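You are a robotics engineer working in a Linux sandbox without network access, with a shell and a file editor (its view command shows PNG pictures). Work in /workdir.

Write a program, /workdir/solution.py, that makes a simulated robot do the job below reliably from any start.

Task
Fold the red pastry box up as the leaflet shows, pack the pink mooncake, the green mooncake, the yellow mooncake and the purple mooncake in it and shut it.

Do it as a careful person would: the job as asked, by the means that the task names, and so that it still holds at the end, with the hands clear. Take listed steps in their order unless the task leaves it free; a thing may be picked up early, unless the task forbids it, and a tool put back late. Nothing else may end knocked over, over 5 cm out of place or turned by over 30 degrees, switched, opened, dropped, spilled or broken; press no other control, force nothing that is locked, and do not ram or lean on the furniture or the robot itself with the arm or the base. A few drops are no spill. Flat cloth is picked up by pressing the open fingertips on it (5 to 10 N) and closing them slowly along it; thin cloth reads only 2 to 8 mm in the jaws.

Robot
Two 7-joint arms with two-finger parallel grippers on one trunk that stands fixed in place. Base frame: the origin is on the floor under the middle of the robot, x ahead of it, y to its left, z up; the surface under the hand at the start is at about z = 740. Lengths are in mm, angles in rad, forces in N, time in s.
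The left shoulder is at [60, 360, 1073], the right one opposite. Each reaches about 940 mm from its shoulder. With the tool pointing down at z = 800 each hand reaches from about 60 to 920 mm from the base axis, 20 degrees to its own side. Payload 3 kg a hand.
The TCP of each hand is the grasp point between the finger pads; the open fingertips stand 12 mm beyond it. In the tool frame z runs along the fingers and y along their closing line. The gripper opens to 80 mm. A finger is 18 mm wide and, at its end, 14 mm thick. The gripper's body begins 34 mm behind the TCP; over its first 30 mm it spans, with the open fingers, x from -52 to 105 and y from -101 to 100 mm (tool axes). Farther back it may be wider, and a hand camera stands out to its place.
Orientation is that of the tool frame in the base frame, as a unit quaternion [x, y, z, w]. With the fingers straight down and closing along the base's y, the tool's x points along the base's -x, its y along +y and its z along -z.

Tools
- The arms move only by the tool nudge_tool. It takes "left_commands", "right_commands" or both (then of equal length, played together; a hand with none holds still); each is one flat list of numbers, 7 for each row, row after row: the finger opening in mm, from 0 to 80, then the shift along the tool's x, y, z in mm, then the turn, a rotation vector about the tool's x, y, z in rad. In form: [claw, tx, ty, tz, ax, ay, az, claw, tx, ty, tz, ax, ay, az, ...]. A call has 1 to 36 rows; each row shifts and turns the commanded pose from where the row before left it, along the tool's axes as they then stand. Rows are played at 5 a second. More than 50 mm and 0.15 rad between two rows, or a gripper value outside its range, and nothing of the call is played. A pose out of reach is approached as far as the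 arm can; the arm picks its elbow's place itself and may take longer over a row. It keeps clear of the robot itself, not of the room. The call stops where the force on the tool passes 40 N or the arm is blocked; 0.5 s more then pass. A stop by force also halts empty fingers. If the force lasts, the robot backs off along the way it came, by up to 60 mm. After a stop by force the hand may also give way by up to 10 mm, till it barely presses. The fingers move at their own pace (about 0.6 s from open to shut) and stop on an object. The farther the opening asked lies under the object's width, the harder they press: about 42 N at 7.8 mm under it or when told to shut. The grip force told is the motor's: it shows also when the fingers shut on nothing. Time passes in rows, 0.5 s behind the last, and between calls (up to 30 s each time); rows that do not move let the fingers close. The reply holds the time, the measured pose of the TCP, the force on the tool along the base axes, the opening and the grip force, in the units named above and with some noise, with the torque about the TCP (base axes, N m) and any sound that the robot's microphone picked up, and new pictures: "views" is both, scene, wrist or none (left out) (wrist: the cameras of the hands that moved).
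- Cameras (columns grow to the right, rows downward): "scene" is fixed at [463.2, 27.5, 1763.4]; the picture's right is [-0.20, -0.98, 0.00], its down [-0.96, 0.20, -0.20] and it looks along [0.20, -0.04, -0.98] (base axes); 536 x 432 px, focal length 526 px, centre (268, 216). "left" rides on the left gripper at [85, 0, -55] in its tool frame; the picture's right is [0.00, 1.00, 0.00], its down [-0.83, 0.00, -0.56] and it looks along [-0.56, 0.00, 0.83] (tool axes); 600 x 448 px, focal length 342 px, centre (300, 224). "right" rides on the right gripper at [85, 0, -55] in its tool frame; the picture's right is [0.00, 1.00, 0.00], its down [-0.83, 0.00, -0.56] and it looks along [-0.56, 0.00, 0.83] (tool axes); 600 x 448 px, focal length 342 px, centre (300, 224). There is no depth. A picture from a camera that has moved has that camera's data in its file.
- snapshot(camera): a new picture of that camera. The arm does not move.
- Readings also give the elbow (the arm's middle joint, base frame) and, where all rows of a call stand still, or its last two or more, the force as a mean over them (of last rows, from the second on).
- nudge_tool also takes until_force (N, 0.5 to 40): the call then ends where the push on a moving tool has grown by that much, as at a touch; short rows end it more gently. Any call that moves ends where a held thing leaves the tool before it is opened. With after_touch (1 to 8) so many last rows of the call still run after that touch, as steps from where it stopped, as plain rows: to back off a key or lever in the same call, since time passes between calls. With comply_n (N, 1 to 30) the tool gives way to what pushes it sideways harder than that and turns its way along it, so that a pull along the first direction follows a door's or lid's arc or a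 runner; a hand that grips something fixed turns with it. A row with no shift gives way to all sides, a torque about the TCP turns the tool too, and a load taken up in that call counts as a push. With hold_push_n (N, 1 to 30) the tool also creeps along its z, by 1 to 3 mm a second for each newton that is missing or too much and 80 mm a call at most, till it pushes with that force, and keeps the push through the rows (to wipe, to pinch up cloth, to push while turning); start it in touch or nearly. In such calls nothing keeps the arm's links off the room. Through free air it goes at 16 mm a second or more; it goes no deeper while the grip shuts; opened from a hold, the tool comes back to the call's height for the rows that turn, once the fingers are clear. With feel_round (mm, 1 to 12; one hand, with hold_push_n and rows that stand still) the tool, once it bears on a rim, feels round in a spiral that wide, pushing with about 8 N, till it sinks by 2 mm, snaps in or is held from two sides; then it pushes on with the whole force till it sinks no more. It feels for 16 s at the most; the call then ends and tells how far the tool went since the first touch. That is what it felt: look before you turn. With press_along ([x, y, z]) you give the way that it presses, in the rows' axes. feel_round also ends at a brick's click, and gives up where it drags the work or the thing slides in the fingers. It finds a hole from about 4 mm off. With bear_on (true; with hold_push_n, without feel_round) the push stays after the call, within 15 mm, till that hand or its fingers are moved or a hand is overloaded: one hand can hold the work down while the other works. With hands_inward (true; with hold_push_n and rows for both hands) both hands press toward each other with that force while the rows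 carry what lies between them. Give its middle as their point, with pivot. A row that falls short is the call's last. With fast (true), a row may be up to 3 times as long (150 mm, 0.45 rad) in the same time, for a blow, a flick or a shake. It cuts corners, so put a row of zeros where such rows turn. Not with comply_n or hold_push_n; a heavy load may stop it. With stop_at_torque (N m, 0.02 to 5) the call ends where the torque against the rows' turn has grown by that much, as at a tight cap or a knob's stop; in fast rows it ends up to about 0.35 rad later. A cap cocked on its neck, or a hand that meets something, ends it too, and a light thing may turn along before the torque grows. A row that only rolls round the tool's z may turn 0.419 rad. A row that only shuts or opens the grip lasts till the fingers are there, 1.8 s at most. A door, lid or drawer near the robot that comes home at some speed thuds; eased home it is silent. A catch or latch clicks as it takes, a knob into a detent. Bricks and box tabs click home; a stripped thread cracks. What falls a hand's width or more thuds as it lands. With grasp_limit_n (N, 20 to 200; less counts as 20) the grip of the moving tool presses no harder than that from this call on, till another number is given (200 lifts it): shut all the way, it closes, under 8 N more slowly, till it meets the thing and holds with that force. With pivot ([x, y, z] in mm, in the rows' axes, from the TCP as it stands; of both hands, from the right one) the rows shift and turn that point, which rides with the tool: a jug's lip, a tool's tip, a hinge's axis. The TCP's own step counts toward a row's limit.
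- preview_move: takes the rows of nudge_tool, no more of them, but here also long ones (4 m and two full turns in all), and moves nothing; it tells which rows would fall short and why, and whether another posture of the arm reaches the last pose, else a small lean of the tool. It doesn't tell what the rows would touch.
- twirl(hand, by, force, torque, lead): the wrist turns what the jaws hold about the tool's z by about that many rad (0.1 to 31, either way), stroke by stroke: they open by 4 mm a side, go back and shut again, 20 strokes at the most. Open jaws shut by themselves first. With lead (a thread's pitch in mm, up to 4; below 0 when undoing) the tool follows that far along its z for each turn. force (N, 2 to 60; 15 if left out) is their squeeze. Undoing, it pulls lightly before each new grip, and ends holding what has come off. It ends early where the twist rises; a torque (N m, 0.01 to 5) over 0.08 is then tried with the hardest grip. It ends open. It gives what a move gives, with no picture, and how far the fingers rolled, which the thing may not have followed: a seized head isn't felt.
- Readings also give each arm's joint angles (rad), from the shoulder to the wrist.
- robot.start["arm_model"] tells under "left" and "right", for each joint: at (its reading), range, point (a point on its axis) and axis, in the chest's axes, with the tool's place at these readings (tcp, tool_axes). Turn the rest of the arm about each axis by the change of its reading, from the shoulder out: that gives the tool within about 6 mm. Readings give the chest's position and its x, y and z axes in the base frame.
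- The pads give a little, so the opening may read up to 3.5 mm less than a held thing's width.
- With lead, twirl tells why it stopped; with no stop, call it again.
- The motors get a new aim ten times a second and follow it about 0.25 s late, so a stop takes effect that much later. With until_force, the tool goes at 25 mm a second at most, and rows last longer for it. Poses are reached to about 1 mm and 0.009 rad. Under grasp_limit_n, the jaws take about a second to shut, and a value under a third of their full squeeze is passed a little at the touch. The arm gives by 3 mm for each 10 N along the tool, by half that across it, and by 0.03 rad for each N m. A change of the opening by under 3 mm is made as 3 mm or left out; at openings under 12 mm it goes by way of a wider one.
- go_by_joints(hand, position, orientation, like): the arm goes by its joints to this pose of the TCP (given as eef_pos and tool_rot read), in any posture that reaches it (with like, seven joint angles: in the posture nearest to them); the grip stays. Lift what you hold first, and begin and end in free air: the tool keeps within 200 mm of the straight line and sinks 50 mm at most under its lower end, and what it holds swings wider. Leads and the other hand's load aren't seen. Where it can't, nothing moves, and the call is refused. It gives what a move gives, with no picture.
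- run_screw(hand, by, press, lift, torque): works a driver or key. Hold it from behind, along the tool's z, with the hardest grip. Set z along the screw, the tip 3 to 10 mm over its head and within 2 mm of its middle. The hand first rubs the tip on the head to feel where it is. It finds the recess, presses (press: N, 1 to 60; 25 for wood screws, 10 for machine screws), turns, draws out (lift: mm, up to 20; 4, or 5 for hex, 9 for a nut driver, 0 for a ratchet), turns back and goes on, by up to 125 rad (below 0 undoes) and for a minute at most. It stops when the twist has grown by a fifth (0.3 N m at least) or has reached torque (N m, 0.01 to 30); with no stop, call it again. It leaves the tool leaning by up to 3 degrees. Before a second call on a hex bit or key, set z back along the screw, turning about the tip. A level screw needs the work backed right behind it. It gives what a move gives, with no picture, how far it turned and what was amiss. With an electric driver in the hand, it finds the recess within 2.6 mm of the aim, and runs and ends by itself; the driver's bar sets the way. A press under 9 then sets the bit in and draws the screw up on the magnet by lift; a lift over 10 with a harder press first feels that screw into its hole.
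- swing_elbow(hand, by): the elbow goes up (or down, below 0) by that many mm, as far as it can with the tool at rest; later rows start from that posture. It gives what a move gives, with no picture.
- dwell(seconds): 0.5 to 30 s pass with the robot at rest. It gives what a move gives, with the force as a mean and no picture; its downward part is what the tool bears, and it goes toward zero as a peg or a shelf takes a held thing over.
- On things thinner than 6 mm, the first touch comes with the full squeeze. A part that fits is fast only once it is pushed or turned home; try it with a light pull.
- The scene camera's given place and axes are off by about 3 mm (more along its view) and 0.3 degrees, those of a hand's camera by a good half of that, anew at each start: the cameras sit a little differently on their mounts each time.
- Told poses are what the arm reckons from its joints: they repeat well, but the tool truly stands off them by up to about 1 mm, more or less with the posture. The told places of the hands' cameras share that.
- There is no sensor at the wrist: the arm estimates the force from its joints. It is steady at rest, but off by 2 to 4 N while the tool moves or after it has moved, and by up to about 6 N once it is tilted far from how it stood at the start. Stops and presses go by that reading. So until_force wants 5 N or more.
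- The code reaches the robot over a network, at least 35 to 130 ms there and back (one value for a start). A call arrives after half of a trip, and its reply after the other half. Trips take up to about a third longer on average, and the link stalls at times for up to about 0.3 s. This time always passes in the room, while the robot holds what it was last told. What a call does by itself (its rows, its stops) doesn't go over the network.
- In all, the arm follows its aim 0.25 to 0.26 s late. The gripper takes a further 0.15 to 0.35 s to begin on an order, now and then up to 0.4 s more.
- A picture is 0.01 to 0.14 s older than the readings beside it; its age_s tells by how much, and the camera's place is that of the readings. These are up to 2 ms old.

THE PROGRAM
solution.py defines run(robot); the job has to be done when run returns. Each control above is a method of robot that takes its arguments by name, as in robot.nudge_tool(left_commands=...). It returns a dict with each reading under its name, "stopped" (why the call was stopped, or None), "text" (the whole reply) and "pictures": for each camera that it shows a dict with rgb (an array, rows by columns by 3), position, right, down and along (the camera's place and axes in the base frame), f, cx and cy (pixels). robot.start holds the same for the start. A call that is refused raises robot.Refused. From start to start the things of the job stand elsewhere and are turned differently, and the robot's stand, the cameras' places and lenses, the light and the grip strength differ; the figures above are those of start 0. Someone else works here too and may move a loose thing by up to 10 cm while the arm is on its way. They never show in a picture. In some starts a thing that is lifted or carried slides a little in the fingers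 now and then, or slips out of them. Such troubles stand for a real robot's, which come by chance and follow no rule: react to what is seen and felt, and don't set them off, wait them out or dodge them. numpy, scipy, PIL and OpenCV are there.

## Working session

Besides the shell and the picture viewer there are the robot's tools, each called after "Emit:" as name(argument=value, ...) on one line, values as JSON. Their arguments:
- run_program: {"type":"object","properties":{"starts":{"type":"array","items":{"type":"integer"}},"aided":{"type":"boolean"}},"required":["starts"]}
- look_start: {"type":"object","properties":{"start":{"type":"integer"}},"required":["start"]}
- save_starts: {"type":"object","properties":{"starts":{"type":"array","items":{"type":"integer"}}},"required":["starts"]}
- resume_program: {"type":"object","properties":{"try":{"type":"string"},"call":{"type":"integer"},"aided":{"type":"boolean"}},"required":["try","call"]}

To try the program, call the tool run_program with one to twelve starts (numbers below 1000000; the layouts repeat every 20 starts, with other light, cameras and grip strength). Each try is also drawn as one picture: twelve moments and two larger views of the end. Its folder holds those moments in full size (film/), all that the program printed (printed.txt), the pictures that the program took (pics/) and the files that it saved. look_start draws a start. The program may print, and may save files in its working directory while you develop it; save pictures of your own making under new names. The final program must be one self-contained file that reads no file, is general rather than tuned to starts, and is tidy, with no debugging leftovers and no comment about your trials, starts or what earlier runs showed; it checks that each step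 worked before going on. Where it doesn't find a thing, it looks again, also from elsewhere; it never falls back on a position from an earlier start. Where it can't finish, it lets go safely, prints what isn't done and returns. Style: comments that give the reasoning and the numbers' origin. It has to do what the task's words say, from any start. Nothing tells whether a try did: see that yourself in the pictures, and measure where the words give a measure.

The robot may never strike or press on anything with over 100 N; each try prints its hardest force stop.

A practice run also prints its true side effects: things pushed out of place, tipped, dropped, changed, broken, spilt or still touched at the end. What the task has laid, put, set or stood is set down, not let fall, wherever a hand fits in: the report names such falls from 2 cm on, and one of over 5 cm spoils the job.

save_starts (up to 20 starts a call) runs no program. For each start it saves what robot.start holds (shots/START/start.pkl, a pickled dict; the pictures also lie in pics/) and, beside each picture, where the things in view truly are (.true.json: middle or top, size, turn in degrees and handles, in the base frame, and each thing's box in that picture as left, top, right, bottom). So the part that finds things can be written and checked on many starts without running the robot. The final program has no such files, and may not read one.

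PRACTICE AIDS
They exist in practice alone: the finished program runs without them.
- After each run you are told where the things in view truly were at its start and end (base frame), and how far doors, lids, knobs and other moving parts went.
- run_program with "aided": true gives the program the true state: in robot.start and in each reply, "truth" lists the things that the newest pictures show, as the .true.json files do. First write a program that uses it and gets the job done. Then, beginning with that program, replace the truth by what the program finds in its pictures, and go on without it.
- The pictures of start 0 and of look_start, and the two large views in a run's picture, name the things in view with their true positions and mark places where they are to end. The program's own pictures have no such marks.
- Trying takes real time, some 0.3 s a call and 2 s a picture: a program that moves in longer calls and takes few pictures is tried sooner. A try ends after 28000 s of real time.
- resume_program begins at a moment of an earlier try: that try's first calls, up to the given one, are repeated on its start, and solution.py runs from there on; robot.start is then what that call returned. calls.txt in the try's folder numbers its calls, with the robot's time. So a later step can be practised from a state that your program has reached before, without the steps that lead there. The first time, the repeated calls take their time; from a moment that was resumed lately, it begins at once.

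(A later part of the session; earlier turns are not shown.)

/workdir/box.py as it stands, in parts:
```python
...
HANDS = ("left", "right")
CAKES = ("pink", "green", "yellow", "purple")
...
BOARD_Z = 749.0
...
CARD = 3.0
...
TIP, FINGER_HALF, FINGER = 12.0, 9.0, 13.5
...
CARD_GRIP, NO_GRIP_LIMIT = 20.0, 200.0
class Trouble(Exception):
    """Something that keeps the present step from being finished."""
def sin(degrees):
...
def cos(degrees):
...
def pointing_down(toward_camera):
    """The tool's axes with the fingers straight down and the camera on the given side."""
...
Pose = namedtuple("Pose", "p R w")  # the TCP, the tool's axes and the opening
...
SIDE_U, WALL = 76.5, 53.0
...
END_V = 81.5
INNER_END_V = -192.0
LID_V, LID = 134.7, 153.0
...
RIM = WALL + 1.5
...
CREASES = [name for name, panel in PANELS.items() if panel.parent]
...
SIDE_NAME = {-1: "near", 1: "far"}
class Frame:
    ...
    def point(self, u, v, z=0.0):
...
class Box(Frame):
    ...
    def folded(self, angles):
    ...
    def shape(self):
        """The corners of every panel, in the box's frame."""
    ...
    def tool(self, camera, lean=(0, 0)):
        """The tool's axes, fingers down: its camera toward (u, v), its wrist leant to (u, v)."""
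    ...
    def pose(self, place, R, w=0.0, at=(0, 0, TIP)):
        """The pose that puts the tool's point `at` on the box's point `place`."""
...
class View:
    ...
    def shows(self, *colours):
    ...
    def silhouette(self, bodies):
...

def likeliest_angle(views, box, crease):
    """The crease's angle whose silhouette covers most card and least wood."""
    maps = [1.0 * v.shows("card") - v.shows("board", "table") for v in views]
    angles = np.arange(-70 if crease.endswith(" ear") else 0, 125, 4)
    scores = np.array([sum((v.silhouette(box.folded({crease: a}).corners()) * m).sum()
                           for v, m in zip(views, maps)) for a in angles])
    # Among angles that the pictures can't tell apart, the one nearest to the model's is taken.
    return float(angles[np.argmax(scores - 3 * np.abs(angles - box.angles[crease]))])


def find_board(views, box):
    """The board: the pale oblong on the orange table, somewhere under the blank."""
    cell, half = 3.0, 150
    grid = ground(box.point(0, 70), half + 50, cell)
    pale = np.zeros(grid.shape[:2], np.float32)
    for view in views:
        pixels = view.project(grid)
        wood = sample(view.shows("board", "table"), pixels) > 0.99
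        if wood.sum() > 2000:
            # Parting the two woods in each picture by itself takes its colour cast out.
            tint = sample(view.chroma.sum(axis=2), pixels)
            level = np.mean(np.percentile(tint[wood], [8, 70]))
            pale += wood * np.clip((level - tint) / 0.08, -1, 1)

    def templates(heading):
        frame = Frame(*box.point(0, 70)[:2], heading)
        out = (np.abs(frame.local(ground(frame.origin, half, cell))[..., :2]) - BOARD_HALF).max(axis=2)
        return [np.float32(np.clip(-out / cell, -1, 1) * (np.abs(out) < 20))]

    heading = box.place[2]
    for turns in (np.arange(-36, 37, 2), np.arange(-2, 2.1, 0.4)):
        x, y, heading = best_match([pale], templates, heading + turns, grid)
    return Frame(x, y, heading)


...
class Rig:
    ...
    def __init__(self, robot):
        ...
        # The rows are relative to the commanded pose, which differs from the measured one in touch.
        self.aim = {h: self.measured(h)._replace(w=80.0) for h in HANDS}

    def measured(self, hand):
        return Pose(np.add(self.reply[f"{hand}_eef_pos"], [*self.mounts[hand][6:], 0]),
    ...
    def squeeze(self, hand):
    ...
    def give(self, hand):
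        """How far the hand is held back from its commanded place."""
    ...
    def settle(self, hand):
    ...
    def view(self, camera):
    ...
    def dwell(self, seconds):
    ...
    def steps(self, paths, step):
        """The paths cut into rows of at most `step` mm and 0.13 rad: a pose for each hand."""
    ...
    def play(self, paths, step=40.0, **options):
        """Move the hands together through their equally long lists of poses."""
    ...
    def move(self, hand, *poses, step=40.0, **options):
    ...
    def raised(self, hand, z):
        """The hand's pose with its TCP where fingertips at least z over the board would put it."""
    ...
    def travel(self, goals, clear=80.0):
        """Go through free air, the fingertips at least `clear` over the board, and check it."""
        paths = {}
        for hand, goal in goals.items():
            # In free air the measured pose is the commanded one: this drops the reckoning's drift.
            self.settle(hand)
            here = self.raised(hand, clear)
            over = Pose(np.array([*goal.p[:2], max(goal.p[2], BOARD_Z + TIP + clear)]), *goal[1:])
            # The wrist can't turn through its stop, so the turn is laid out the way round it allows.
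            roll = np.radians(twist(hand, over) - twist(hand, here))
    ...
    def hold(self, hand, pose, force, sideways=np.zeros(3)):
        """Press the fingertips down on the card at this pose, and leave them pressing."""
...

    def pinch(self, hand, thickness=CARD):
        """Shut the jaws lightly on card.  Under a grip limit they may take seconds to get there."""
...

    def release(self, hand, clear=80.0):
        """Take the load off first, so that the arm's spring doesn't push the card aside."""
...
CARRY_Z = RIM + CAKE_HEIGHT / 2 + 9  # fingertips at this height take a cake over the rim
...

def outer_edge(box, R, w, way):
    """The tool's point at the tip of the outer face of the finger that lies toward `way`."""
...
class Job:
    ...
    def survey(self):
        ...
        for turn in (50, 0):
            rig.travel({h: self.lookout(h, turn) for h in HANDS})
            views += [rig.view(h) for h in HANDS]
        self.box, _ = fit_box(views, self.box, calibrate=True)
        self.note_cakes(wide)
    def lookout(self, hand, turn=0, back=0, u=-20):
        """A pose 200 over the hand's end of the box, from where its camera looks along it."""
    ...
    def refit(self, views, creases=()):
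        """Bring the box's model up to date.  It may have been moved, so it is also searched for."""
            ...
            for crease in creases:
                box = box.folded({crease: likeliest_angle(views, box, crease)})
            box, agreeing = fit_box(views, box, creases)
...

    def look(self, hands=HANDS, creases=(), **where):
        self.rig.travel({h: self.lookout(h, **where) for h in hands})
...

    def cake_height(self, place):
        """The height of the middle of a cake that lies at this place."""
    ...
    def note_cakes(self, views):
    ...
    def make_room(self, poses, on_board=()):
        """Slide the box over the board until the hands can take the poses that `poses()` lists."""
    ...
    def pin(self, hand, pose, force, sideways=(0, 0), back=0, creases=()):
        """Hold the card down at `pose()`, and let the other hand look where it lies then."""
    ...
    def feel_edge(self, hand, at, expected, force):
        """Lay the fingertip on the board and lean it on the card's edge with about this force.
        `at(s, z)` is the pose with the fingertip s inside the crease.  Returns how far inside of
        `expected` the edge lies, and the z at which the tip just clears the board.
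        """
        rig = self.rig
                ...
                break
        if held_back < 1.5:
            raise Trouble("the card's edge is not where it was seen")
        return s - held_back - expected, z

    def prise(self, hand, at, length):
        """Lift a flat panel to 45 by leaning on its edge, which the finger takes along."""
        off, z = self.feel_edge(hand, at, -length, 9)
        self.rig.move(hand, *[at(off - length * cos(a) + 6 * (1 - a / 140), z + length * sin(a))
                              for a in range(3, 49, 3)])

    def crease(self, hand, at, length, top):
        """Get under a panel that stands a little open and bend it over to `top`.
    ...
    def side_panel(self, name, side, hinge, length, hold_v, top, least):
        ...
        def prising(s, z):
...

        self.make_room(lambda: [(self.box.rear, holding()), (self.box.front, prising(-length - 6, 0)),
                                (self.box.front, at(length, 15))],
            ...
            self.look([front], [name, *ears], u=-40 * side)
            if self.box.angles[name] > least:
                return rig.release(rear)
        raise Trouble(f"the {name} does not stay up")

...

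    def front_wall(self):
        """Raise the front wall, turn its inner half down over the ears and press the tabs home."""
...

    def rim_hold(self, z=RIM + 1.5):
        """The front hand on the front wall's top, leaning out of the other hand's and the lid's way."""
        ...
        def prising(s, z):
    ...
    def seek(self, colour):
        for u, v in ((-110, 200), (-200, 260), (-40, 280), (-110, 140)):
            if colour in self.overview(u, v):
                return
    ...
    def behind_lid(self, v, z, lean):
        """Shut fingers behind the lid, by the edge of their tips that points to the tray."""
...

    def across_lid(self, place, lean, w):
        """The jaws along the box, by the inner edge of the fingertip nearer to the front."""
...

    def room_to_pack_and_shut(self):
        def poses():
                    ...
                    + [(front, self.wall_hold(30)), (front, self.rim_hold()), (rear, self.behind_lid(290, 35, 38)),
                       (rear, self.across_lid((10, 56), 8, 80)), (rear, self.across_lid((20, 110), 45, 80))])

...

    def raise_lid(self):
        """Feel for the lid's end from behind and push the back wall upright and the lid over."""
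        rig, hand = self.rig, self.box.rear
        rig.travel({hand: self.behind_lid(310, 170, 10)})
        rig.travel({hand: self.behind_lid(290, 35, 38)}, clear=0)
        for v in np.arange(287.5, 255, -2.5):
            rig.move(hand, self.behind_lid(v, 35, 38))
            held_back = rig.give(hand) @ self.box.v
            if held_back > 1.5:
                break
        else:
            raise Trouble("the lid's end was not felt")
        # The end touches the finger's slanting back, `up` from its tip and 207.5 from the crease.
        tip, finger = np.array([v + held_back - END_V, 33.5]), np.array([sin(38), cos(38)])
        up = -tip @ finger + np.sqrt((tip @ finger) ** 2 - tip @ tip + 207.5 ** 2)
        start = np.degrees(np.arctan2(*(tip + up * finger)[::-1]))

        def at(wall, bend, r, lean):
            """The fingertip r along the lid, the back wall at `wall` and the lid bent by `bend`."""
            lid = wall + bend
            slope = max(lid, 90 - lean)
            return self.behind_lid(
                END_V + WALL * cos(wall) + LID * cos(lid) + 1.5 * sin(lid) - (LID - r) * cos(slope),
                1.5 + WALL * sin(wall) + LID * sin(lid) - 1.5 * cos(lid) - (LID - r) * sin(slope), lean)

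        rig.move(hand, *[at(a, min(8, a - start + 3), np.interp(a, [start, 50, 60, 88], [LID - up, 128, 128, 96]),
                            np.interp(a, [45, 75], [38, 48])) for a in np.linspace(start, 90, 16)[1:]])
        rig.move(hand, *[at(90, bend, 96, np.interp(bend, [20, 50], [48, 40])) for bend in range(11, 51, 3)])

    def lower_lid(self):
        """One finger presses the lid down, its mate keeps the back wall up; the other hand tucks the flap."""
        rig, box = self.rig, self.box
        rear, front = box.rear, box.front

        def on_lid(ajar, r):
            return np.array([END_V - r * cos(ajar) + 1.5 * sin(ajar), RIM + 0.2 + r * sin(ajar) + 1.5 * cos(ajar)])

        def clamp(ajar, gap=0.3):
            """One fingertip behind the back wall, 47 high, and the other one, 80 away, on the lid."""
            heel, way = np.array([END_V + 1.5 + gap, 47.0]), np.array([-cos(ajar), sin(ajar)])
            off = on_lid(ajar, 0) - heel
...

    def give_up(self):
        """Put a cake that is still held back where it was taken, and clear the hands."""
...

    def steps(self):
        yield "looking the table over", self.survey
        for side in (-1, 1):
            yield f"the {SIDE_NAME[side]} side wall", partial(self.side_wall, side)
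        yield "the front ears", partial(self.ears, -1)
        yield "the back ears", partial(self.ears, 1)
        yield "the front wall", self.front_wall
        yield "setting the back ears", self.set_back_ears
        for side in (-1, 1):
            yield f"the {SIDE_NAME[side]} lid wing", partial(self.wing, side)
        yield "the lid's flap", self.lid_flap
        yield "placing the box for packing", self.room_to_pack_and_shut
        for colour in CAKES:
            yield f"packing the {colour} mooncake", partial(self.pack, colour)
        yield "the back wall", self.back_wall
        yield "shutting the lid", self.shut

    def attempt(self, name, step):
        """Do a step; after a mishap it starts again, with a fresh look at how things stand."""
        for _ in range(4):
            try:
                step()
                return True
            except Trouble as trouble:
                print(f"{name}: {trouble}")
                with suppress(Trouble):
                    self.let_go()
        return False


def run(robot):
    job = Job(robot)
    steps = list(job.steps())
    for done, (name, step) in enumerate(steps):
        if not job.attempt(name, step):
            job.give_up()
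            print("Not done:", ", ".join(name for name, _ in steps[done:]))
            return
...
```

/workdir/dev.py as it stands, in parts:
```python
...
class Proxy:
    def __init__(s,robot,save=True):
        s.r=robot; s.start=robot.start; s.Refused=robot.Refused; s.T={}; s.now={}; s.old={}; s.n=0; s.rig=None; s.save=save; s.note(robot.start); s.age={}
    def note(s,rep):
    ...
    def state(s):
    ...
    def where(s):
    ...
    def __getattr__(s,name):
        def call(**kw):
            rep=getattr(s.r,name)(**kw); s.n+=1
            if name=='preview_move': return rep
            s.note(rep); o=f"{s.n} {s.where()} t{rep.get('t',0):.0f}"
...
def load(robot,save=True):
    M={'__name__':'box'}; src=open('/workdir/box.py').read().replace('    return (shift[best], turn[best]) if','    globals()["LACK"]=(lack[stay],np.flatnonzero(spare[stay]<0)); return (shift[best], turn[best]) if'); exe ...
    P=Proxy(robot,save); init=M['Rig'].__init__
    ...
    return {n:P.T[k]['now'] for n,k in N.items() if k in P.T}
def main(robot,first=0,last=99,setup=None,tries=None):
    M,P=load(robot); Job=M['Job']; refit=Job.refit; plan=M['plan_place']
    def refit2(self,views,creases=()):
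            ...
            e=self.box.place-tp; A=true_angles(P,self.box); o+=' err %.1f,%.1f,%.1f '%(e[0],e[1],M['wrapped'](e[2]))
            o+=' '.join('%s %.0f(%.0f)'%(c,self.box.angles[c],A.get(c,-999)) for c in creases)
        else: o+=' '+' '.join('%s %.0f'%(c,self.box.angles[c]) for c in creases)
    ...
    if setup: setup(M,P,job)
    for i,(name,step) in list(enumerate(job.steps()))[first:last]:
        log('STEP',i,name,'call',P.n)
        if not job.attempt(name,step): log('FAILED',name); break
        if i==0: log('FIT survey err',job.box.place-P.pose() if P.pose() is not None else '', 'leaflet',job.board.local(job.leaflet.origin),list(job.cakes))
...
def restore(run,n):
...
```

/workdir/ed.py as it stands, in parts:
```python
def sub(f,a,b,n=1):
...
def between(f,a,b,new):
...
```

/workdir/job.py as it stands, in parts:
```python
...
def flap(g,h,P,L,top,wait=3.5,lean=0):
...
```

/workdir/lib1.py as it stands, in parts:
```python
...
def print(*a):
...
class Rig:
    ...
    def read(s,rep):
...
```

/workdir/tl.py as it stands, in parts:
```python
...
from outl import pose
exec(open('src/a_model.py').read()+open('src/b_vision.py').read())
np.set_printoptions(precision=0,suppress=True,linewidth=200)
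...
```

```bash
cd /workdir && cp -r src src_092 && cat ed.py && cat > e1.py <<'EOF'
from ed import *
# ---- vision: states of chained creases
between('b_vision','def likeliest_angle(views, box, crease):','def find_board(views, box):','''def states(crease):
    """The ways in which a crease may stand, together with the creases that it carries."""
    # A carried crease is only bent once its wall has been upright, and a wall that has been
    # upright rests at 40 or more.
    if crease == "front wall":
        names = crease, "wall top", "inner wall"
        tops = (0, 0), (20, 5), (38, 5), (52, 15), (52, 40), (52, 62)
        rows = [(a, *top) for a in range(0, 89, 4) for top in tops[:1 if a < 40 else None]] + [(90,) * 3]
    elif crease == "back wall":
        names = crease, "lid"
        rows = [(a, lid) for a in range(0, 89, 4) for lid in range(0, 1 if a < 40 else 91, 10)]
    else:
        names, rows = [crease], [[a] for a in range(-70 if crease.endswith(" ear") else 0, 125, 4)]
    return [dict(zip(names, row)) for row in rows]


def likeliest(views, box, crease):
    """The box with this crease so that its silhouette covers most card and least wood."""
    maps = [1.0 * v.shows("card") - v.shows("board", "table") for v in views]

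    def merit(state):
        corners = box.folded(state).corners()
        # Among states that the pictures can't tell apart, the one nearest to the model's is taken.
        return (sum(m[v.silhouette(corners) > 0].sum() for v, m in zip(views, maps))
                - 3 * sum(abs(angle - box.angles[c]) for c, angle in state.items()))

    return box.folded(max(states(crease), key=merit))


''')
sub('e_job','box = box.folded({crease: likeliest_angle(views, box, crease)})','box = likeliest(views, box, crease)')
between('e_job','    def look(self, hands=HANDS','    def cake_height(','''    def top_views(self, hands=HANDS, **where):
        self.rig.travel({h: self.lookout(h, **where) for h in hands})
        return [self.rig.view(h) for h in hands]

    def side_views(self, u=-110, v=200):
        """Pictures of the whole board from the robot's side."""
        ends = zip(HANDS, np.array([v, -v]) * np.sign(self.board.v[1]))
        self.rig.travel({h: Pose(self.board.point(u, end, 280), pointing_down(-self.board.u), 80)
                         for h, end in ends})
        return [self.rig.view(h) for h in HANDS]

    def look(self, hands=HANDS, creases=(), **where):
        self.refit(self.top_views(hands, **where), creases)

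    def overview(self, creases=(), **where):
        views = self.side_views(**where)
        self.refit(views, creases)
        return self.note_cakes(views)

    def expect(self, angles):
        self.box = self.box.folded(angles)

''')
sub('e_job','''            rig.travel({h: self.lookout(h, turn) for h in HANDS})
            views += [rig.view(h) for h in HANDS]
''','''            views += self.top_views(turn=turn)
''')
sub('f_pack','if colour in self.overview(u, v):','if colour in self.overview(u=u, v=v):')

# ---- rig: the opening to come away with
sub('c_rig','''        self.aim = {h: self.measured(h)._replace(w=80.0) for h in HANDS}
''','''        self.aim = {h: self.measured(h)._replace(w=80.0) for h in HANDS}
        self.free_at = dict.fromkeys(HANDS, 0.0)  # the opening that frees a hand from the card
''')
sub('c_rig','''            self.settle(hand)
            here = self.raised(hand, clear)
''','''            self.settle(hand)
            self.free_at[hand] = 0.0
            here = self.raised(hand, clear)
''')
between('c_rig','    def pinch(self','    def release(self','''    def pinch(self, hand, thickness=CARD, force=CARD_GRIP):
        """Shut the jaws lightly on card.  Under a grip limit they may take seconds to get there."""
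        self.free_at[hand] = max(self.free_at[hand], 24)
        for _ in range(8):
            self.move(hand, *[self.aim[hand]._replace(w=0)] * 3, grasp_limit_n=force)
            if self.squeeze(hand) > CARD_GRIP / 2 and self.measured(hand).w < thickness + 1.5:
                break
        if abs(self.measured(hand).w - thickness) > 1.5:
            raise Trouble("the jaws did not get hold of the card")

    def unpinch(self, hand):
        """Take the load off, since the arm would spring once the card is free, then open and rise."""
        self.move(hand, self.aim[hand]._replace(p=self.measured(hand).p - 0.3 * Z), step=4)
        self.move(hand, self.aim[hand]._replace(w=self.free_at[hand]))
        self.move(hand, self.raised(hand, 105), step=20)

    def withdraw(self, hand, clear):
        """Come away from whatever the hand is at: along its fingers first, which hooks nothing."""
        p, (_, R, w) = self.measured(hand).p, self.aim[hand]
        w = max(w, self.free_at[hand])
        self.move(hand, Pose(p + Z, R, self.aim[hand].w), *[Pose(p + Z, R, w)] * 4, step=10)
        if p[2] < BOARD_Z + 170:
            self.move(hand, Pose(p - 55 * R[:, 2], R, w), step=12)
        self.move(hand, self.raised(hand, clear), step=12)

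''')

# ---- edges that aren't felt
sub('e_job','''        `expected` the edge lies, and the z at which the tip just clears the board.
''','''        `expected` the edge lies, and the z at which the tip just clears the board; None if the
        finger meets no edge, as under a panel that stands open.
''')
sub('e_job','''        if held_back < 1.5:
            raise Trouble("the card's edge is not where it was seen")
        return s - held_back - expected, z
''','''        return (s - held_back - expected, z) if held_back > 1.5 else None
''')
sub('e_job','''        off, z = self.feel_edge(hand, at, -length, 9)
        self.rig.move(hand, *[at(off - length * cos(a) + 6 * (1 - a / 140), z + length * sin(a))
                              for a in range(3, 49, 3)])
''','''        if felt := self.feel_edge(hand, at, -length, 9):
            off, z = felt
            self.rig.move(hand, *[at(off - length * cos(a) + 6 * (1 - a / 140), z + length * sin(a))
                                  for a in range(3, 49, 3)])
''')
sub('e_job','''        self.make_room(lambda: [(self.box.rear, holding()), (self.box.front, prising(-length - 6, 0)),''','''        if self.box.angles[name] > least:
            return
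        self.make_room(lambda: [(self.box.rear, holding()), (self.box.front, prising(-length - 6, 0)),''')

# ---- front wall
between('e_job','    def front_wall(self):','    def rim_hold(self','''    def along_box(self, v, z, w=0):
        """The jaws along the box, by the tip of the outer face of the finger nearer to the lid."""
        R = self.box.tool((-1, 0))
        return self.box.pose((0, v, z), R, w, outer_edge(self.box, R, w, (0, 1)))

    def by_front_finger(self, place, lean, w):
        """The jaws along the box, by the tip of the inner face of the finger nearer to the front."""
        R = self.box.tool((-1, 0), (0, lean))
        return self.box.pose((0, *place), R, w, (0, -w / 2 * np.sign(R[:, 1] @ self.box.v), TIP))

    def astride(self, z, w):
        """The fingers on either side of the doubled front wall; at z = 10.5 the palm meets its top."""
        return self.by_front_finger((-77 - w / 2, z), 0, w)

    def front_wall(self):
        """Raise the front wall, turn its inner half down over the ears and press the tabs home."""
        rig, at = self.rig, self.along_box

        def holding(w=0, z=43):
            # Inside the tray there is no room, so the rear hand takes the far wall by its rim.
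            return self.box.pose((SIDE_U, 58, z), self.box.tool((0, 1), (0, 40)), w, (0, 0, 6))

        self.make_room(lambda: [(self.box.rear, holding()), (self.box.front, at(INNER_END_V - 6, 0)),
                                (self.box.front, at(-33, 14, 40))], [(0, INNER_END_V)])
        rear, front = self.box.rear, self.box.front
        rig.travel({rear: holding(30), front: self.lookout(front)}, clear=100)
        rig.pinch(rear)
        rig.move(rear, holding(z=38), step=2)
        self.refit([rig.view(front)])
        # The wall only rests upright if its inner half is caught in the tray already.
        caught = self.box.angles["front wall"] > 75
        if caught:
            rig.travel({front: self.astride(60, 30)})
            rig.move(front, self.astride(14, 30), step=6)
        elif self.box.angles["inner wall"] > 30:
            self.right_front_wall()
        else:
            self.lift_front_wall()
        # Between jaws that are less open, the springy wall would cling and lift the tray.
        rig.free_at[front] = 70
        if not caught:
            # One finger keeps the wall up from outside while the other takes the inner half down.
            self.expect({"front wall": 48, "wall top": 52, "inner wall": 62})
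            rig.move(front, at(-37.5, 25, 40), at(-33, 14, 40), step=6)
        rig.move(front, *[self.by_front_finger((-83, 14), 0, w) for w in (26, 19, 12) for _ in range(3)])
        # The inner wall's edge scrapes over the floor, which takes up to 20 N.
        rig.pinch(front, 3 * CARD, force=30)
        # The front wall's top pulls the side walls upright by their ears, so they are set free.
        rig.unpinch(rear)
        self.expect({c: 90 for c in CREASES if "front" in c or c in ("wall top", "inner wall")})
        self.seat_tabs()
        self.look(HANDS, ["front wall"])
        if abs(self.box.angles["front wall"] - 90) > 8:
            raise Trouble("the front wall's tabs did not take")

    def lift_front_wall(self):
        """Take the front wall up by the inner wall's end, and tip that half over the tray."""
        rig, hand, at = self.rig, self.box.front, self.along_box

        def lift(angles, felt):
            if felt is None:
                raise Trouble("the front wall's end is not where it was seen")
            # The radius is 4 short of the panels' length, so that the finger keeps leaning on them.
            arc, (off, z) = [(a, 106 - a / 30) for a in angles], felt
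            rig.move(hand, *[at(off - END_V - r * cos(a), z + r * sin(a)) for a, r in arc])

        _, end_v, end_z = self.box.shape()["inner wall"][0]
        if end_z < 20:
            # The finger takes the flat end along by friction alone and can lose it.  A first lift
            # leaves the end some 10 off the board, which gives the second one a sure hold.
            # More than 5 N would curl the three panels up instead of lifting them as one.
            lift([*range(2, 31, 2), *[30] * 10, 22, 14, 6], self.feel_edge(hand, at, INNER_END_V, 5))
            rig.move(hand, at(INNER_END_V - 10, 10))
            lift(range(2, 73, 2), self.feel_edge(hand, at, INNER_END_V, 5))
        else:
            rig.travel({hand: at(end_v - 14, end_z - 14)})
            lift(np.arange(min(np.degrees(np.arctan2(end_z - 14, -END_V - end_v)), 72), 73, 2), (0, 0))
        if likeliest([rig.view(hand)], self.box, "front wall").angles["front wall"] < 35:
            raise Trouble("the front wall slipped off the finger")
        # Upright, the wall stops at the ears and its upper half tips inward.
        rig.move(hand, at(-102, 84), *[at(-82, 83, 40)] * 3, at(-66, 77, 40), at(-56, 68, 40),
                 at(-37.5, 61, 40), step=8)

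    def right_front_wall(self):
        """Push a wall that has sprung out of the tray upright; the hand leans, to pass over its top."""
        def behind(angle, lean=42, w=76):
            return self.by_front_finger((-END_V - 44 * cos(angle) - 2 * sin(angle),
                                         1.5 + 44 * sin(angle) - 2 * cos(angle)), -lean, w)

        hand = self.box.front
        self.rig.travel({hand: self.by_front_finger((-142, 26), -42, 76)})
        self.rig.move(hand, *[behind(angle) for angle in range(33, 88, 6)], step=6)
        self.rig.move(hand, *[behind(87, 42 * k, 40 + 36 * k) for k in np.linspace(1, 0, 13)])

    def seat_tabs(self):
        """Drive the inner wall's two tabs into their slots; they click at about 20 N."""
        rig, hand = self.rig, self.box.front

        def bear_down(w, force):
            for z in np.arange(7.5, -7, -1.5):
                rig.move(hand, self.astride(z, w), step=2)
                if rig.force(hand)[2] > force:
                    break
            rig.move(hand, self.astride(14, w), step=4)

        rig.heard = ""
        for force in (26, 29, 31):
            # Pinched, the tabs stand over their slots and are drawn in; then, with the jaws a
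            # little open, the palm presses the wall's top level.
            rig.pinch(hand, 3 * CARD)
            bear_down(0, force)
            rig.move(hand, self.astride(14, 14))
            bear_down(14, force)
            if rig.heard.count("click") >= 2:
                break
        rig.move(hand, self.astride(14, rig.free_at[hand]))
        rig.move(hand, self.astride(90, rig.free_at[hand]), step=20)

''')

# ---- lid
between('f_pack','    def across_lid(self','    def room_to_pack_and_shut','''    def clamp(self, ajar, gap=0.3):
        """One fingertip behind the back wall, 47 high, and the other one, 80 away, on the lid."""
        heel, way = np.array([END_V + 1.5 + gap, 47.0]), np.array([-cos(ajar), sin(ajar)])
        off = on_lid(ajar, 0) - heel
        toe = on_lid(ajar, -off @ way + np.sqrt((off @ way) ** 2 - off @ off + 80 ** 2))
        return self.by_front_finger(toe, np.degrees(np.arctan2(toe[1] - heel[1], heel[0] - toe[0])), 80)

''')
sub('f_pack','(rear, self.across_lid((10, 56), 8, 80)), (rear, self.across_lid((20, 110), 45, 80))','(rear, self.by_front_finger((10, 56), 8, 80)),\n                       (rear, self.by_front_finger((20, 110), 45, 80))')
sub('e_job','def outer_edge(','''def on_lid(ajar, r):
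    """The (v, z) of the point r from the crease on the back of a lid that is so far from shut."""
    return np.array([END_V - r * cos(ajar) + 1.5 * sin(ajar), RIM + 0.2 + r * sin(ajar) + 1.5 * cos(ajar)])


def outer_edge(''')
between('f_pack','    def raise_lid(self):','    def give_up(self):','''    def raise_lid(self):
        """Feel for the lid's end from behind, push the back wall upright and the lid over."""
        rig, hand = self.rig, self.box.rear
        # The fingertip passes 23 under the lid's end; lower than at 16 the camera meets the board.
        seen = max(self.box.angles["back wall"], 16)
        first, z = END_V + (WALL + LID) * cos(seen) + 8, (WALL + LID) * sin(seen) - 22
        rig.travel({hand: self.behind_lid(310, 170, 10)})
        rig.travel({hand: self.behind_lid(first + 2.5, z, 38)}, clear=0)
        # A low lid is pushed end on and holds the finger back; a higher one just rides up on it.
        for v in np.arange(first, first - 28, -2.5):
            rig.move(hand, self.behind_lid(v, z, 38))
            held_back = rig.give(hand) @ self.box.v
            if held_back > 1.5:
                break
        # The end touches the finger's slanting back, `up` from its tip and 207.5 from the crease.
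        tip, finger = np.array([v + held_back - END_V, z - 1.5]), np.array([sin(38), cos(38)])
        up = -tip @ finger + np.sqrt((tip @ finger) ** 2 - tip @ tip + 207.5 ** 2)
        start = np.degrees(np.arctan2(*(tip + up * finger)[::-1]))

        def at(wall, bend, r, lean):
            """The fingertip r along the lid, the back wall at `wall` and the lid bent by `bend`."""
            lid = wall + bend
            slope = max(lid, 90 - lean)
            return self.behind_lid(
                END_V + WALL * cos(wall) + LID * cos(lid) + 1.5 * sin(lid) - (LID - r) * cos(slope),
                1.5 + WALL * sin(wall) + LID * sin(lid) - 1.5 * cos(lid) - (LID - r) * sin(slope), lean)

        rig.move(hand, *[at(a, min(8, a - start + 3), np.interp(a, [start, max(start, 60), 88], [LID - up, 128, 96]),
                            np.interp(a, [45, 75], [38, 48])) for a in np.linspace(start, 90, 16)[1:]])
        self.expect({"back wall": 50, "lid": 25})
        rig.move(hand, *[at(90, bend, 96, np.interp(bend, [20, 50], [48, 40])) for bend in range(11, 51, 3)])
        # The hand leans less than the lid while it opens, so that one finger passes over the crease.
        rig.move(hand, self.by_front_finger(on_lid(40, 87), 40, 0))
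        rig.move(hand, *[self.by_front_finger(on_lid(40, 87 - 3 * k), 40 - 1.6 * k, 16 * k)
                         for k in (1, 2, 3, 4, 5, 5)])
        rig.move(hand, *[self.clamp(*how) for how in ((40, 6), (40, 4), (38, 2), (35, 1.5), (33, 1))], step=5)

    def catch_lid(self):
        """Come from behind with open jaws and sweep a lid that has sprung open into the clamp."""
        hand, (p, R, w) = self.box.rear, self.clamp(33, 1)
        # In the clamp the gripper's body reaches to v = -14.
        behind = self.box.shape()["lid"][:, 1].max() + 40
        self.rig.travel({hand: Pose(p + behind * self.box.v, R, w)}, clear=150)
        self.rig.move(hand, Pose(p, R, w), step=5)

    def lower_lid(self):
        """One finger presses the lid down, its mate keeps the back wall up; the other hand tucks the flap."""
        rig, box, clamp = self.rig, self.box, self.clamp
        rear, front = box.rear, box.front

        def tucking(v, z):
            return box.pose((0, v, z), box.tool((0, -1), (0, -38)), 60, (-FINGER_HALF, 0, TIP))

        rig.move(front, self.rim_hold(61), tucking(-100, 80), tucking(-112, 90), step=10)
        rig.move(rear, *[clamp(ajar) for ajar in np.linspace(31, 20, 6)])
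        # At 20 the flap's end hangs just over the front wall: it is pushed in and goes down behind it.
        rig.move(front, tucking(-85, 88), tucking(-65, 84), step=4)
        rig.play({front: [tucking(-65 - 0.65 * k, 84 - 3.1 * k) for k in range(1, 6)],
                  rear: [clamp(20 - 1.3 * k) for k in range(1, 6)]})
        rig.move(rear, clamp(12), clamp(10.5), clamp(9.5))
        rig.move(front, tucking(-82, 72), tucking(-115, 85), step=6)
        rig.move(rear, *[clamp(ajar) for ajar in np.linspace(8, -1.8, 8)])
        rig.dwell(4)
        rig.move(rear, clamp(0, 2), clamp(3, 4), step=2)
        rig.move(rear, rig.raised(rear, 75), step=5)

    def shut(self):
        self.pin(self.box.front, self.rim_hold, 22)
        if self.box.angles["lid"] < 15:
            self.raise_lid()
        else:
            self.catch_lid()
        self.lower_lid()
        self.expect({"back wall": 88, "lid": 92, "flap": 87})
        self.rig.dwell(5)
        self.look(HANDS, ["lid"])
        if self.box.angles["lid"] < 85:
            self.expect({"flap": 74})
            raise Trouble("the lid does not stay shut")

    # --- the whole

    def let_go(self):
        """Take both hands off the work, last the one that holds it down.  A cake stays held."""
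        rig = self.rig
        for hand in sorted(HANDS, key=lambda h: rig.force(h)[2]):
            with suppress(Trouble):
                rig.withdraw(hand, CARRY_Z if hand == self.carrier else 120)

''')
between('f_pack','    def steps(self):','def run(robot):','''    def steps(self):
        """Each step's name, what does it, and the creases that a mishap in it leaves in doubt."""
        yield "looking the table over", self.survey, []
        for side, name in SIDE_NAME.items():
            yield f"the {name} side wall", partial(self.side_wall, side), [f"{name} wall"]
        for end, name in ((-1, "front"), (1, "back")):
            yield f"the {name} ears", partial(self.ears, end), [f"near {name} ear", f"far {name} ear"]
        yield "the front wall", self.front_wall, ["front wall"]
        yield "setting the back ears", self.set_back_ears, []
        for side, name in SIDE_NAME.items():
            yield f"the {name} lid wing", partial(self.wing, side), [f"{name} wing"]
        yield "the lid's flap", self.lid_flap, ["flap"]
        yield "placing the box for packing", self.room_to_pack_and_shut, []
        for colour in CAKES:
            yield f"packing the {colour} mooncake", partial(self.pack, colour), []
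        yield "the back wall", self.back_wall, ["back wall"]
        yield "shutting the lid", self.shut, ["back wall"]

    def attempt(self, name, step, creases):
        """Do a step; after a mishap it starts again, with a fresh look at how things stand."""
        for mishaps in range(4):
            try:
                if mishaps and creases:
                    self.refit(self.side_views() + self.top_views(), creases)
                step()
                return True
            except Trouble as trouble:
                print(f"{name}: {trouble}")
                self.let_go()
        return False


''')
sub('f_pack','''    for done, (name, step) in enumerate(steps):
        if not job.attempt(name, step):''','''    for done, step in enumerate(steps):
        if not job.attempt(*step):''')
sub('f_pack','", ".join(name for name, _ in steps[done:])','", ".join(name for name, *_ in steps[done:])')
EOF
python3 e1.py && ./mk && python3 -m pyflakes box.py 2>&1 | head; grep -n "likeliest_angle\|across_lid" box.py
```

```text
def sub(f,a,b,n=1):
    p='/workdir/src/'+f+'.py'; s=open(p).read(); assert s.count(a)>=1,(f,a[:60]); assert n==0 or s.count(a)==n,(s.count(a),a[:60]); open(p,'w').write(s.replace(a,b))
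def between(f,a,b,new):
    p='/workdir/src/'+f+'.py'; s=open(p).read(); i=s.index(a); j=s.index(b,i) if b else len(s); open(p,'w').write(s[:i]+new+s[j:])
python3.13: No module named pyflakes
```

```bash
cd /workdir && python3 - <<'EOF'
s=open('dev.py').read()
s=s.replace("""            rep=getattr(s.r,name)(**kw); s.n+=1
""","""            hit=False
            if name=='nudge_tool' and s.faults and s.where().startswith(s.faults[0][0]):
                s.count+=1
                if s.count==s.faults[0][1]:
                    for k in kw:
                        if k.endswith('_commands'): kw[k]=kw[k][:7*max(1,int(len(kw[k])//7*s.faults[0][2]))]
                    s.faults.pop(0); s.count=0; hit=True
            rep=getattr(s.r,name)(**kw); s.n+=1
            if hit: rep=dict(rep); rep['stopped']='INJECTED'
""")
s=s.replace("s.note(robot.start); s.age={}","s.note(robot.start); s.age={}; s.faults=[]; s.count=0")
s=s.replace("def main(robot,first=0,last=99,setup=None,tries=None):\n    M,P=load(robot);","def main(robot,first=0,last=99,setup=None,faults=()):\n    M,P=load(robot); P.faults=list(faults);")
s=s.replace("for i,(name,step) in list","for i,(name,step,cr) in list").replace("job.attempt(name,step)","job.attempt(name,step,cr)")
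s=s.replace("M={'__name__':'box'}; src=open('/workdir/box.py').read()","M={'__name__':'box'}; src=open('/workdir/box.py').read().replace('for mishaps in range(4)','for mishaps in range(4+len(P.faults))')")
s=s.replace("""            o+=' '.join('%s %.0f(%.0f)'%(c,self.box.angles[c],A.get(c,-999)) for c in creases)""","""            more={'front wall':['wall top','inner wall'],'back wall':['lid']}
            o+=' '.join('%s %.0f(%.0f)'%(c,self.box.angles[c],A.get(c,-999)) for c0 in creases for c in [c0]+more.get(c0,[]))""")
open('dev.py','w').write(s)
EOF
cat > solution.py <<'EOF'
import sys; sys.path.insert(0,'/workdir'); import dev
def run(robot): dev.main(robot,16,setup=dev.restore('092_start126',561),faults=[('raise_lid',8,1),('raise_lid',10,.5),('lower_lid',2,.5),('lower_lid',4,.6)])
EOF
```

```text
(no output)
```

Emit:
resume_program(try="092_start126", call=561, aided=true)

```text
start 126: the program ran to its end; ended at 1216 s after 137 calls; force stops 0; side effects: none; picture: runs/093_start126/film.png
truly, at the start (base frame, mm): red pastry box middle [691.0, -56.0, 750.0], turned 7.0 degrees; pink mooncake middle [630.0, 320.0, 760.0], turned 18.0 degrees; red pastry box inside top [690.0, -54.0, 752.0], turned 7.0 degrees; green mooncake middle [654.0, -318.0, 760.0], turned -150.0 degrees; yellow mooncake middle [797.0, 311.0, 760.0], turned -126.0 degrees; purple mooncake middle [778.0, -303.0, 760.0], turned -68.0 degrees; red pastry box left lid wing middle [572.0, 145.0, 750.0], turned to 0.0 degrees (shut 90.0, open 0.0); red pastry box left back ear middle [575.0, 38.0, 750.0], turned to 0.0 degrees (shut 90.0, open 0.0); red pastry box left front ear middle [602.0, -176.0, 750.0], turned to -0.0 degrees (shut 90.0, open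 0.0); red pastry box lid middle [664.0, 154.0, 750.0], turned to 0.0 degrees (shut 90.0, open 0.0); red pastry box lid flap middle [652.0, 251.0, 750.0], turned to 0.0 degrees (shut 90.0, open 0.0); red pastry box back wall middle [677.0, 51.0, 750.0], turned to -0.0 degrees (shut 90.0, open 0.0); red pastry box left side middle [588.0, -69.0, 750.0], turned to -0.0 degrees (shut 90.0, open 0.0); maple pastry board middle [670.0, 10.0, 744.0], turned -91.0 degrees; red pastry box wall top middle [708.0, -193.0, 750.0], turned to -0.0 degrees (shut 90.0, open 0.0); red pastry box inner wall middle [712.0, -222.0, 750.0], turned to 0.0 degrees (shut 90.0, open 0.0)
truly, at the end (base frame, mm): red pastry box middle [601.0, -143.0, 750.0], turned -14.0 degrees; red pastry box inside top [601.0, -142.0, 752.0], turned -14.0 degrees; red pastry box wall top middle [583.0, -220.0, 804.0], turned to 89.7 degrees (shut 90.0, open 0.0); red pastry box front wall middle [582.0, -223.0, 777.0], turned to 89.5 degrees (shut 90.0, open 0.0); red pastry box inner wall middle [584.0, -216.0, 777.0], turned to 89.5 degrees (shut 90.0, open 0.0); red pastry box lid flap middle [585.0, -212.0, 775.0], turned to 85.5 degrees (shut 90.0, open 0.0); red pastry box lid middle [603.0, -137.0, 800.0], turned to 94.3 degrees (shut 90.0, open 0.0); red pastry box left lid wing middle [532.0, -122.0, 780.0], turned to 90.3 degrees (shut 90.0, open 0.0); red pastry box left side middle [527.0, -125.0, 777.0], turned to 89.7 degrees (shut 90.0, open 0.0); red pastry box right lid wing middle [670.0, -155.0, 780.0], turned to 96.0 degrees (shut 90.0, open 0.0); red pastry box right side middle [675.0, -161.0, 777.0], turned to 90.2 degrees (shut 90.0, open 0.0); maple pastry board middle [670.0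, 10.0, 744.0], turned -91.0 degrees; red pastry box back wall middle [620.0, -63.0, 777.0], turned to 87.9 degrees (shut 90.0, open 0.0); pastry box leaflet middle [998.0, 138.0, 873.0], turned -99.0 degrees
truly, parts that move: red pastry box left lid wing turns from 90 (shut) to 0 (open) degrees: 0 at the start, 0 to 165.4 on the way, 90.3 at the end; red pastry box left back ear turns from 90 (shut) to 0 (open) degrees: 0 at the start, -47.4 to 159.9 on the way, 90 at the end; red pastry box left front ear turns from 90 (shut) to 0 (open) degrees: -0 at the start, -47.1 to 143.3 on the way, 89.6 at the end; red pastry box lid turns from 90 (shut) to 0 (open) degrees: 0 at the start, -10.5 to 94.3 on the way, 94.3 at the end; red pastry box lid flap turns from 90 (shut) to 0 (open) degrees: 0 at the start, -0.1 to 132.4 on the way, 85.5 at the end; red pastry box back wall turns from 90 (shut) to 0 (open) degrees: -0 at the start, -2.4 to 90.6 on the way, 87.9 at the end; red pastry box left side turns from 90 (shut) to 0 (open) degrees: -0 at the start, -0 to 153.8 on the way, 89.7 at the end; red pastry box wall top turns from 90 (shut) to 0 (open) degrees: -0 at the start, -0.1 to 97.9 on the way, 89.7 at the end
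shutting the lid: INJECTED
shutting the lid: INJECTED
shutting the lid: INJECTED
shutting the lid: INJECTED
```

```bash
cd /workdir && W=150 ./st 093 16 200 | grep -v "hold<pin\|raise_lid<shut.*| $" | sed 's/(r e[^F]*F[^ ]* //; s/ t[0-9]* / /; s/\(pi\|gr\|ye\|pu\)=[^ ]*//g'
```

```text
/workdir/runs/093_start126
STEP 16 shutting the lid call 561
562 travel<pin:655 l e1,-1,0 F-1,-1,-1 r e0,2,-1 F-2,2,-1 | IW=90 WT=90 FW=90 rFE=90 lFE=90 rBE=94 lBE=93 FL=75 rS=90 lS=90 box=606,-127,750,348,
FIT moved 2.2 err 2.4,-0.5,0.4 
567 travel<raise_lid:655 l e1,-1,0 F-2,-1,0 | 
568 travel<raise_lid:655 l e0,-1,1 F0,0,-1 | rW=96 LID=-2
569 raise_lid<shut:1518 l e1,-1,0 F-1,0,-1 | lW=90
576 raise_lid<shut:1518 l e0,0,0 F-1,1,-1 STOP INJECTED | FL=77
PRINT shutting the lid: INJECTED
577 withdraw<let_go:694 l e1,-1,0 F-1,1,-1 | 
578 withdraw<let_go:696 l e2,-1,0 F-2,0,0 | 
579 withdraw<let_go:697 l e1,-1,0 F-2,0,-1 | 
580 withdraw<let_go:694 r e-1,1,-1 F1,3,17 | 
581 withdraw<let_go:696 r e-3,1,-8 F-1,2,-3 | 
582 withdraw<let_go:697 r e-3,1,-8 F-1,2,-2 | 
583 travel<side_views:655 l e2,-1,0 F-1,-1,0 r e0,0,1 F-1,0,0 | 
586 travel<top_views:655 l e1,-1,-2 F1,0,2 r e-1,1,0 F-1,1,0 | 
FIT moved 0.8 err 1.9,-0.6,0.2 back wall 17(-999) lid 0(-2)
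589 travel<pin:655 l e1,-1,1 F0,0,2 r e-1,1,-1 F-2,2,-2 | 
FIT moved 0.4 err 2.3,-0.3,0.4 
594 travel<raise_lid:655 l e1,0,0 F-1,-1,0 | 
595 travel<raise_lid:655 l e0,-2,0 F-2,1,0 | 
604 raise_lid<shut:1518 l e1,0,1 F-2,3,0 | FL=80
PRINT shutting the lid: INJECTED
606 withdraw<let_go:694 l e1,-2,0 F-2,5,1 | 
607 withdraw<let_go:696 l e0,-4,-1 F-3,0,0 | FL=75
608 withdraw<let_go:697 l e0,-3,0 F-4,1,0 | 
609 withdraw<let_go:694 r e-1,1,-1 F-4,1,19 | 
610 withdraw<let_go:696 r e-2,1,-8 F1,3,-3 | box=604,-133,750,347,t0    
611 withdraw<let_go:697 r e-2,1,-8 F0,2,-1 | 
612 travel<side_views:655 l e0,0,0 F-1,-2,1 r e-1,1,0 F0,-1,-1 | 
615 travel<top_views:655 l e1,-1,0 F-1,0,0 r e0,1,-1 F-1,1,-1 | 
FIT moved 7.5 err 1.5,-1.3,0.5 back wall 17(-999) lid 0(-2)
618 travel<pin:655 l e0,-1,0 F0,-1,0 r e-1,1,0 F-1,2,-1 | 
FIT moved 0.2 err 1.7,-1.3,0.4 
623 travel<raise_lid:655 l e1,0,0 F-1,0,0 | 
624 travel<raise_lid:655 l e0,0,0 F-2,1,-2 | 
631 raise_lid<shut:1518 l e0,0,0 F-1,3,0 | FL=77
632 raise_lid<shut:1518 l e0,-1,0 F-2,3,0 | FL=80
634 raise_lid<shut:1518 l e1,1,1 F0,7,1 | FL=83
635 raise_lid<shut:1535 l e0,-1,-1 F-3,2,0 | FL=75 LID=9
636 raise_lid<shut:1538 l e0,-1,0 F-1,0,2 | LID=51 BW=91
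639 raise_lid<shut:1543 l e1,0,-1 F-4,3,0 | LID=58
640 lower_lid<shut:1561 r e-1,1,0 F-2,2,-1 | box=603,-135,750,347,t0
641 lower_lid<shut:1562 l e1,1,2 F-1,3,0 STOP INJECTED | LID=64  
PRINT shutting the lid: INJECTED
642 withdraw<let_go:694 r e-1,0,0 F-1,3,-2 | 
643 withdraw<let_go:696 r e-1,0,0 F0,3,-2 | 
644 withdraw<let_go:697 r e-1,0,0 F0,3,-2 | 
645 withdraw<let_go:694 l e1,-1,-1 F0,2,0 | 
646 withdraw<let_go:696 l e0,-1,0 F-2,0,1 | LID=48 BW=78
647 withdraw<let_go:697 l e1,0,0 F-1,2,-1 | 
648 travel<side_views:655 l e1,-2,1 F-1,0,0 r e-1,0,-1 F0,1,0 | LID=35
651 travel<top_views:655 l e1,0,0 F1,1,1 r e0,1,0 F-2,0,0 | 
FIT moved 3.0 err 1.2,-1.5,0.4 back wall 52(76) lid 30(35)
654 travel<pin:655 l e1,-1,0 F1,1,0 r e0,1,0 F-1,2,-1 | 
FIT moved 1.5 err -0.3,-1.7,-0.1 
659 travel<catch_lid:655 l e1,-1,0 F-2,0,1 | BW=48
660 catch_lid<shut:1551 l e1,0,1 F-4,6,-1 | LID=57 BW=91
661 lower_lid<shut:1561 r e-1,1,0 F0,3,0 | box=602,-138,750,347,t0  
662 lower_lid<shut:1562 l e1,-3,0 F-3,1,0 | LID=69 box=602,-140,750,347,t0  
663 lower_lid<shut:1564 r e-1,0,1 F-2,2,-1 | FL=109
664 lower_lid<shut:1565 l e1,0,2 F-3,2,1 r e-1,2,7 F-1,2,-1 STOP INJECTED | LID=76 BW=88
PRINT shutting the lid: INJECTED
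665 withdraw<let_go:694 r e-1,0,0 F-2,1,-2 | 
666 withdraw<let_go:696 r e0,1,-1 F0,3,-1 | FL=96
667 withdraw<let_go:697 r e0,1,0 F-2,2,0 | 
668 withdraw<let_go:694 l e0,-1,-1 F-1,1,0 | 
669 withdraw<let_go:696 l e1,-1,0 F-2,1,2 | FL=75 LID=56 BW=78
670 withdraw<let_go:697 l e0,-1,-1 F-2,2,0 | 
671 travel<side_views:655 l e0,-1,0 F0,0,0 r e-2,0,0 F-2,-1,0 | LID=44
674 travel<top_views:655 l e1,0,-1 F1,0,-1 r e0,1,1 F1,0,0 | 
FIT moved 3.7 err 1.4,-1.0,0.5 back wall 53(76) lid 40(44)
677 travel<pin:655 l e1,-1,0 F0,0,-1 r e0,1,0 F-1,3,-1 | 
FIT moved 1.8 err -0.2,-1.7,-0.4 
682 travel<catch_lid:655 l e0,-1,0 F-2,0,0 | BW=50
683 catch_lid<shut:1551 l e0,0,-2 F-2,4,-1 | LID=58 BW=90
684 lower_lid<shut:1561 r e-2,1,-1 F-1,2,-1 |  
685 lower_lid<shut:1562 l e1,-1,-1 F0,2,2 | LID=71 box=601,-143,750,347,t0 
686 lower_lid<shut:1564 r e-1,1,0 F-1,-2,0 | FL=106 LID=73 BW=88
687 lower_lid<shut:1565 l e1,0,-1 F-3,3,4 r e-1,1,0 F-3,0,-2 | LID=79
688 lower_lid<shut:1567 l e1,1,-1 F0,4,4 | FL=103 LID=84
689 lower_lid<shut:1568 r e-1,1,0 F-2,2,-1 | FL=94
690 lower_lid<shut:1569 l e1,-1,-1 F-1,1,4 | lBE=91 FL=86 LID=94
691 dwell<lower_lid:581 | 
692 lower_lid<shut:1571 l e0,-1,-2 F-3,1,1 | rBE=92
693 lower_lid<shut:1572 l e0,-1,-2 F-2,0,0 | 
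694 dwell<shut:581 | 
695 travel<top_views:655 l e1,0,0 F-1,-2,2 r e-1,2,0 F-1,1,0 | 
FIT moved 2.2 err 1.7,-0.4,0.3 lid 90(94)
DONE
```

```bash
cd /workdir && cat > solution.py <<'EOF'
import sys; sys.path.insert(0,'/workdir'); import dev
def run(robot): dev.main(robot,5,7,setup=dev.restore('092_start120',121),faults=[('lift<',2,.8),('lift_front_wall',1,1),('front_wall:',2,1),('unpinch<front_wall',1,1)])
EOF
```

```text
(no output)
```

Emit:
resume_program(try="092_start120", call=121, aided=true)

```text
start 120: the program ran to its end; ended at 589 s after 167 calls; force stops 0; side effects: none; picture: runs/094_start120/film.png
truly, at the start (base frame, mm): red pastry box middle [637.0, -46.0, 750.0], turned -17.0 degrees; pink mooncake middle [537.0, 374.0, 760.0], turned -48.0 degrees; red pastry box inside top [637.0, -44.0, 752.0], turned -17.0 degrees; green mooncake middle [658.0, -292.0, 760.0], turned 19.0 degrees; yellow mooncake middle [760.0, 357.0, 760.0], turned -165.0 degrees; purple mooncake middle [766.0, -270.0, 760.0], turned 64.0 degrees; red pastry box inner wall middle [588.0, -206.0, 750.0], turned to 0.0 degrees (shut 90.0, open 0.0); red pastry box wall top middle [597.0, -178.0, 750.0], turned to -0.0 degrees (shut 90.0, open 0.0); red pastry box front wall middle [605.0, -149.0, 750.0], turned to -0.0 degrees (shut 90.0, open 0.0); red pastry box left front ear middle [507.0, -119.0, 750.0], turned to -0.0 degrees (shut 90.0, open 0.0); red pastry box right front ear middle [704.0, -178.0, 750.0], turned to -0.0 degrees (shut 90.0, open 0.0); red pastry box left lid wing middle [610.0, 187.0, 750.0], turned to 0.0 degrees (shut 90.0, open 0.0); red pastry box lid middle [698.0, 157.0, 750.0], turned to 0.0 degrees (shut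 90.0, open 0.0); red pastry box lid flap middle [726.0, 251.0, 750.0], turned to 0.0 degrees (shut 90.0, open 0.0); red pastry box left back ear middle [569.0, 87.0, 750.0], turned to 0.0 degrees (shut 90.0, open 0.0); red pastry box left side middle [538.0, -16.0, 750.0], turned to -0.0 degrees (shut 90.0, open 0.0)
truly, at the end (base frame, mm): red pastry box middle [614.0, -51.0, 751.0], turned 1.0 degrees; pink mooncake middle [538.0, 374.0, 760.0], turned -47.0 degrees; red pastry box inside top [614.0, -49.0, 752.0], turned 1.0 degrees; green mooncake middle [659.0, -292.0, 760.0], turned 19.0 degrees; yellow mooncake middle [761.0, 357.0, 760.0], turned -165.0 degrees; purple mooncake middle [767.0, -270.0, 760.0], turned 64.0 degrees; red pastry box wall top middle [614.0, -130.0, 804.0], turned to 89.6 degrees (shut 90.0, open 0.0); red pastry box front wall middle [614.0, -133.0, 777.0], turned to 89.5 degrees (shut 90.0, open 0.0); red pastry box inner wall middle [614.0, -126.0, 777.0], turned to 89.7 degrees (shut 90.0, open 0.0); red pastry box right front ear middle [661.0, -129.0, 776.0], turned to 89.6 degrees (shut 90.0, open 0.0); red pastry box left front ear middle [567.0, -130.0, 777.0], turned to 89.6 degrees (shut 90.0, open 0.0); red pastry box right side middle [690.0, -51.0, 777.0], turned to 91.0 degrees (shut 90.0, open 0.0); red pastry box left side middle [537.0, -52.0, 777.0], turned to 90.6 degrees (shut 90.0, open 0.0); maple pastry board middle [653.0, 8.0, 744.0], turned -88.0 degrees; red pastry box right back ear middle [660.0, 26.0, 777.0], turned to 93.5 degrees (shut 90.0, open 0.0); red pastry box left back ear middle [566.0, 25.0, 777.0], turned to 93.4 degrees (shut 90.0, open 0.0)
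truly, parts that move: red pastry box inner wall turns from 90 (shut) to 0 (open) degrees: 0 at the start, -0.7 to 110.1 on the way, 89.7 at the end; red pastry box wall top turns from 90 (shut) to 0 (open) degrees: -0 at the start, -0.1 to 97.7 on the way, 89.6 at the end; red pastry box front wall turns from 90 (shut) to 0 (open) degrees: -0 at the start, -0.3 to 90.7 on the way, 89.5 at the end; red pastry box left front ear turns from 90 (shut) to 0 (open) degrees: -0 at the start, -42.1 to 143.4 on the way, 89.6 at the end; red pastry box right front ear turns from 90 (shut) to 0 (open) degrees: -0 at the start, -10.1 to 144.2 on the way, 89.6 at the end; red pastry box left lid wing turns from 90 (shut) to 0 (open) degrees: 0 at the start, 0 to 0.1 on the way, 0.1 at the end; red pastry box lid turns from 90 (shut) to 0 (open) degrees: 0 at the start, 0 to 0.7 on the way, 0.1 at the end; red pastry box lid flap turns from 90 (shut) to 0 (open) degrees: 0 at the start, 0 to 0 on the way, 0 at the end
the front wall: INJECTED
the front wall: INJECTED
the front wall: INJECTED
the front wall: INJECTED
```

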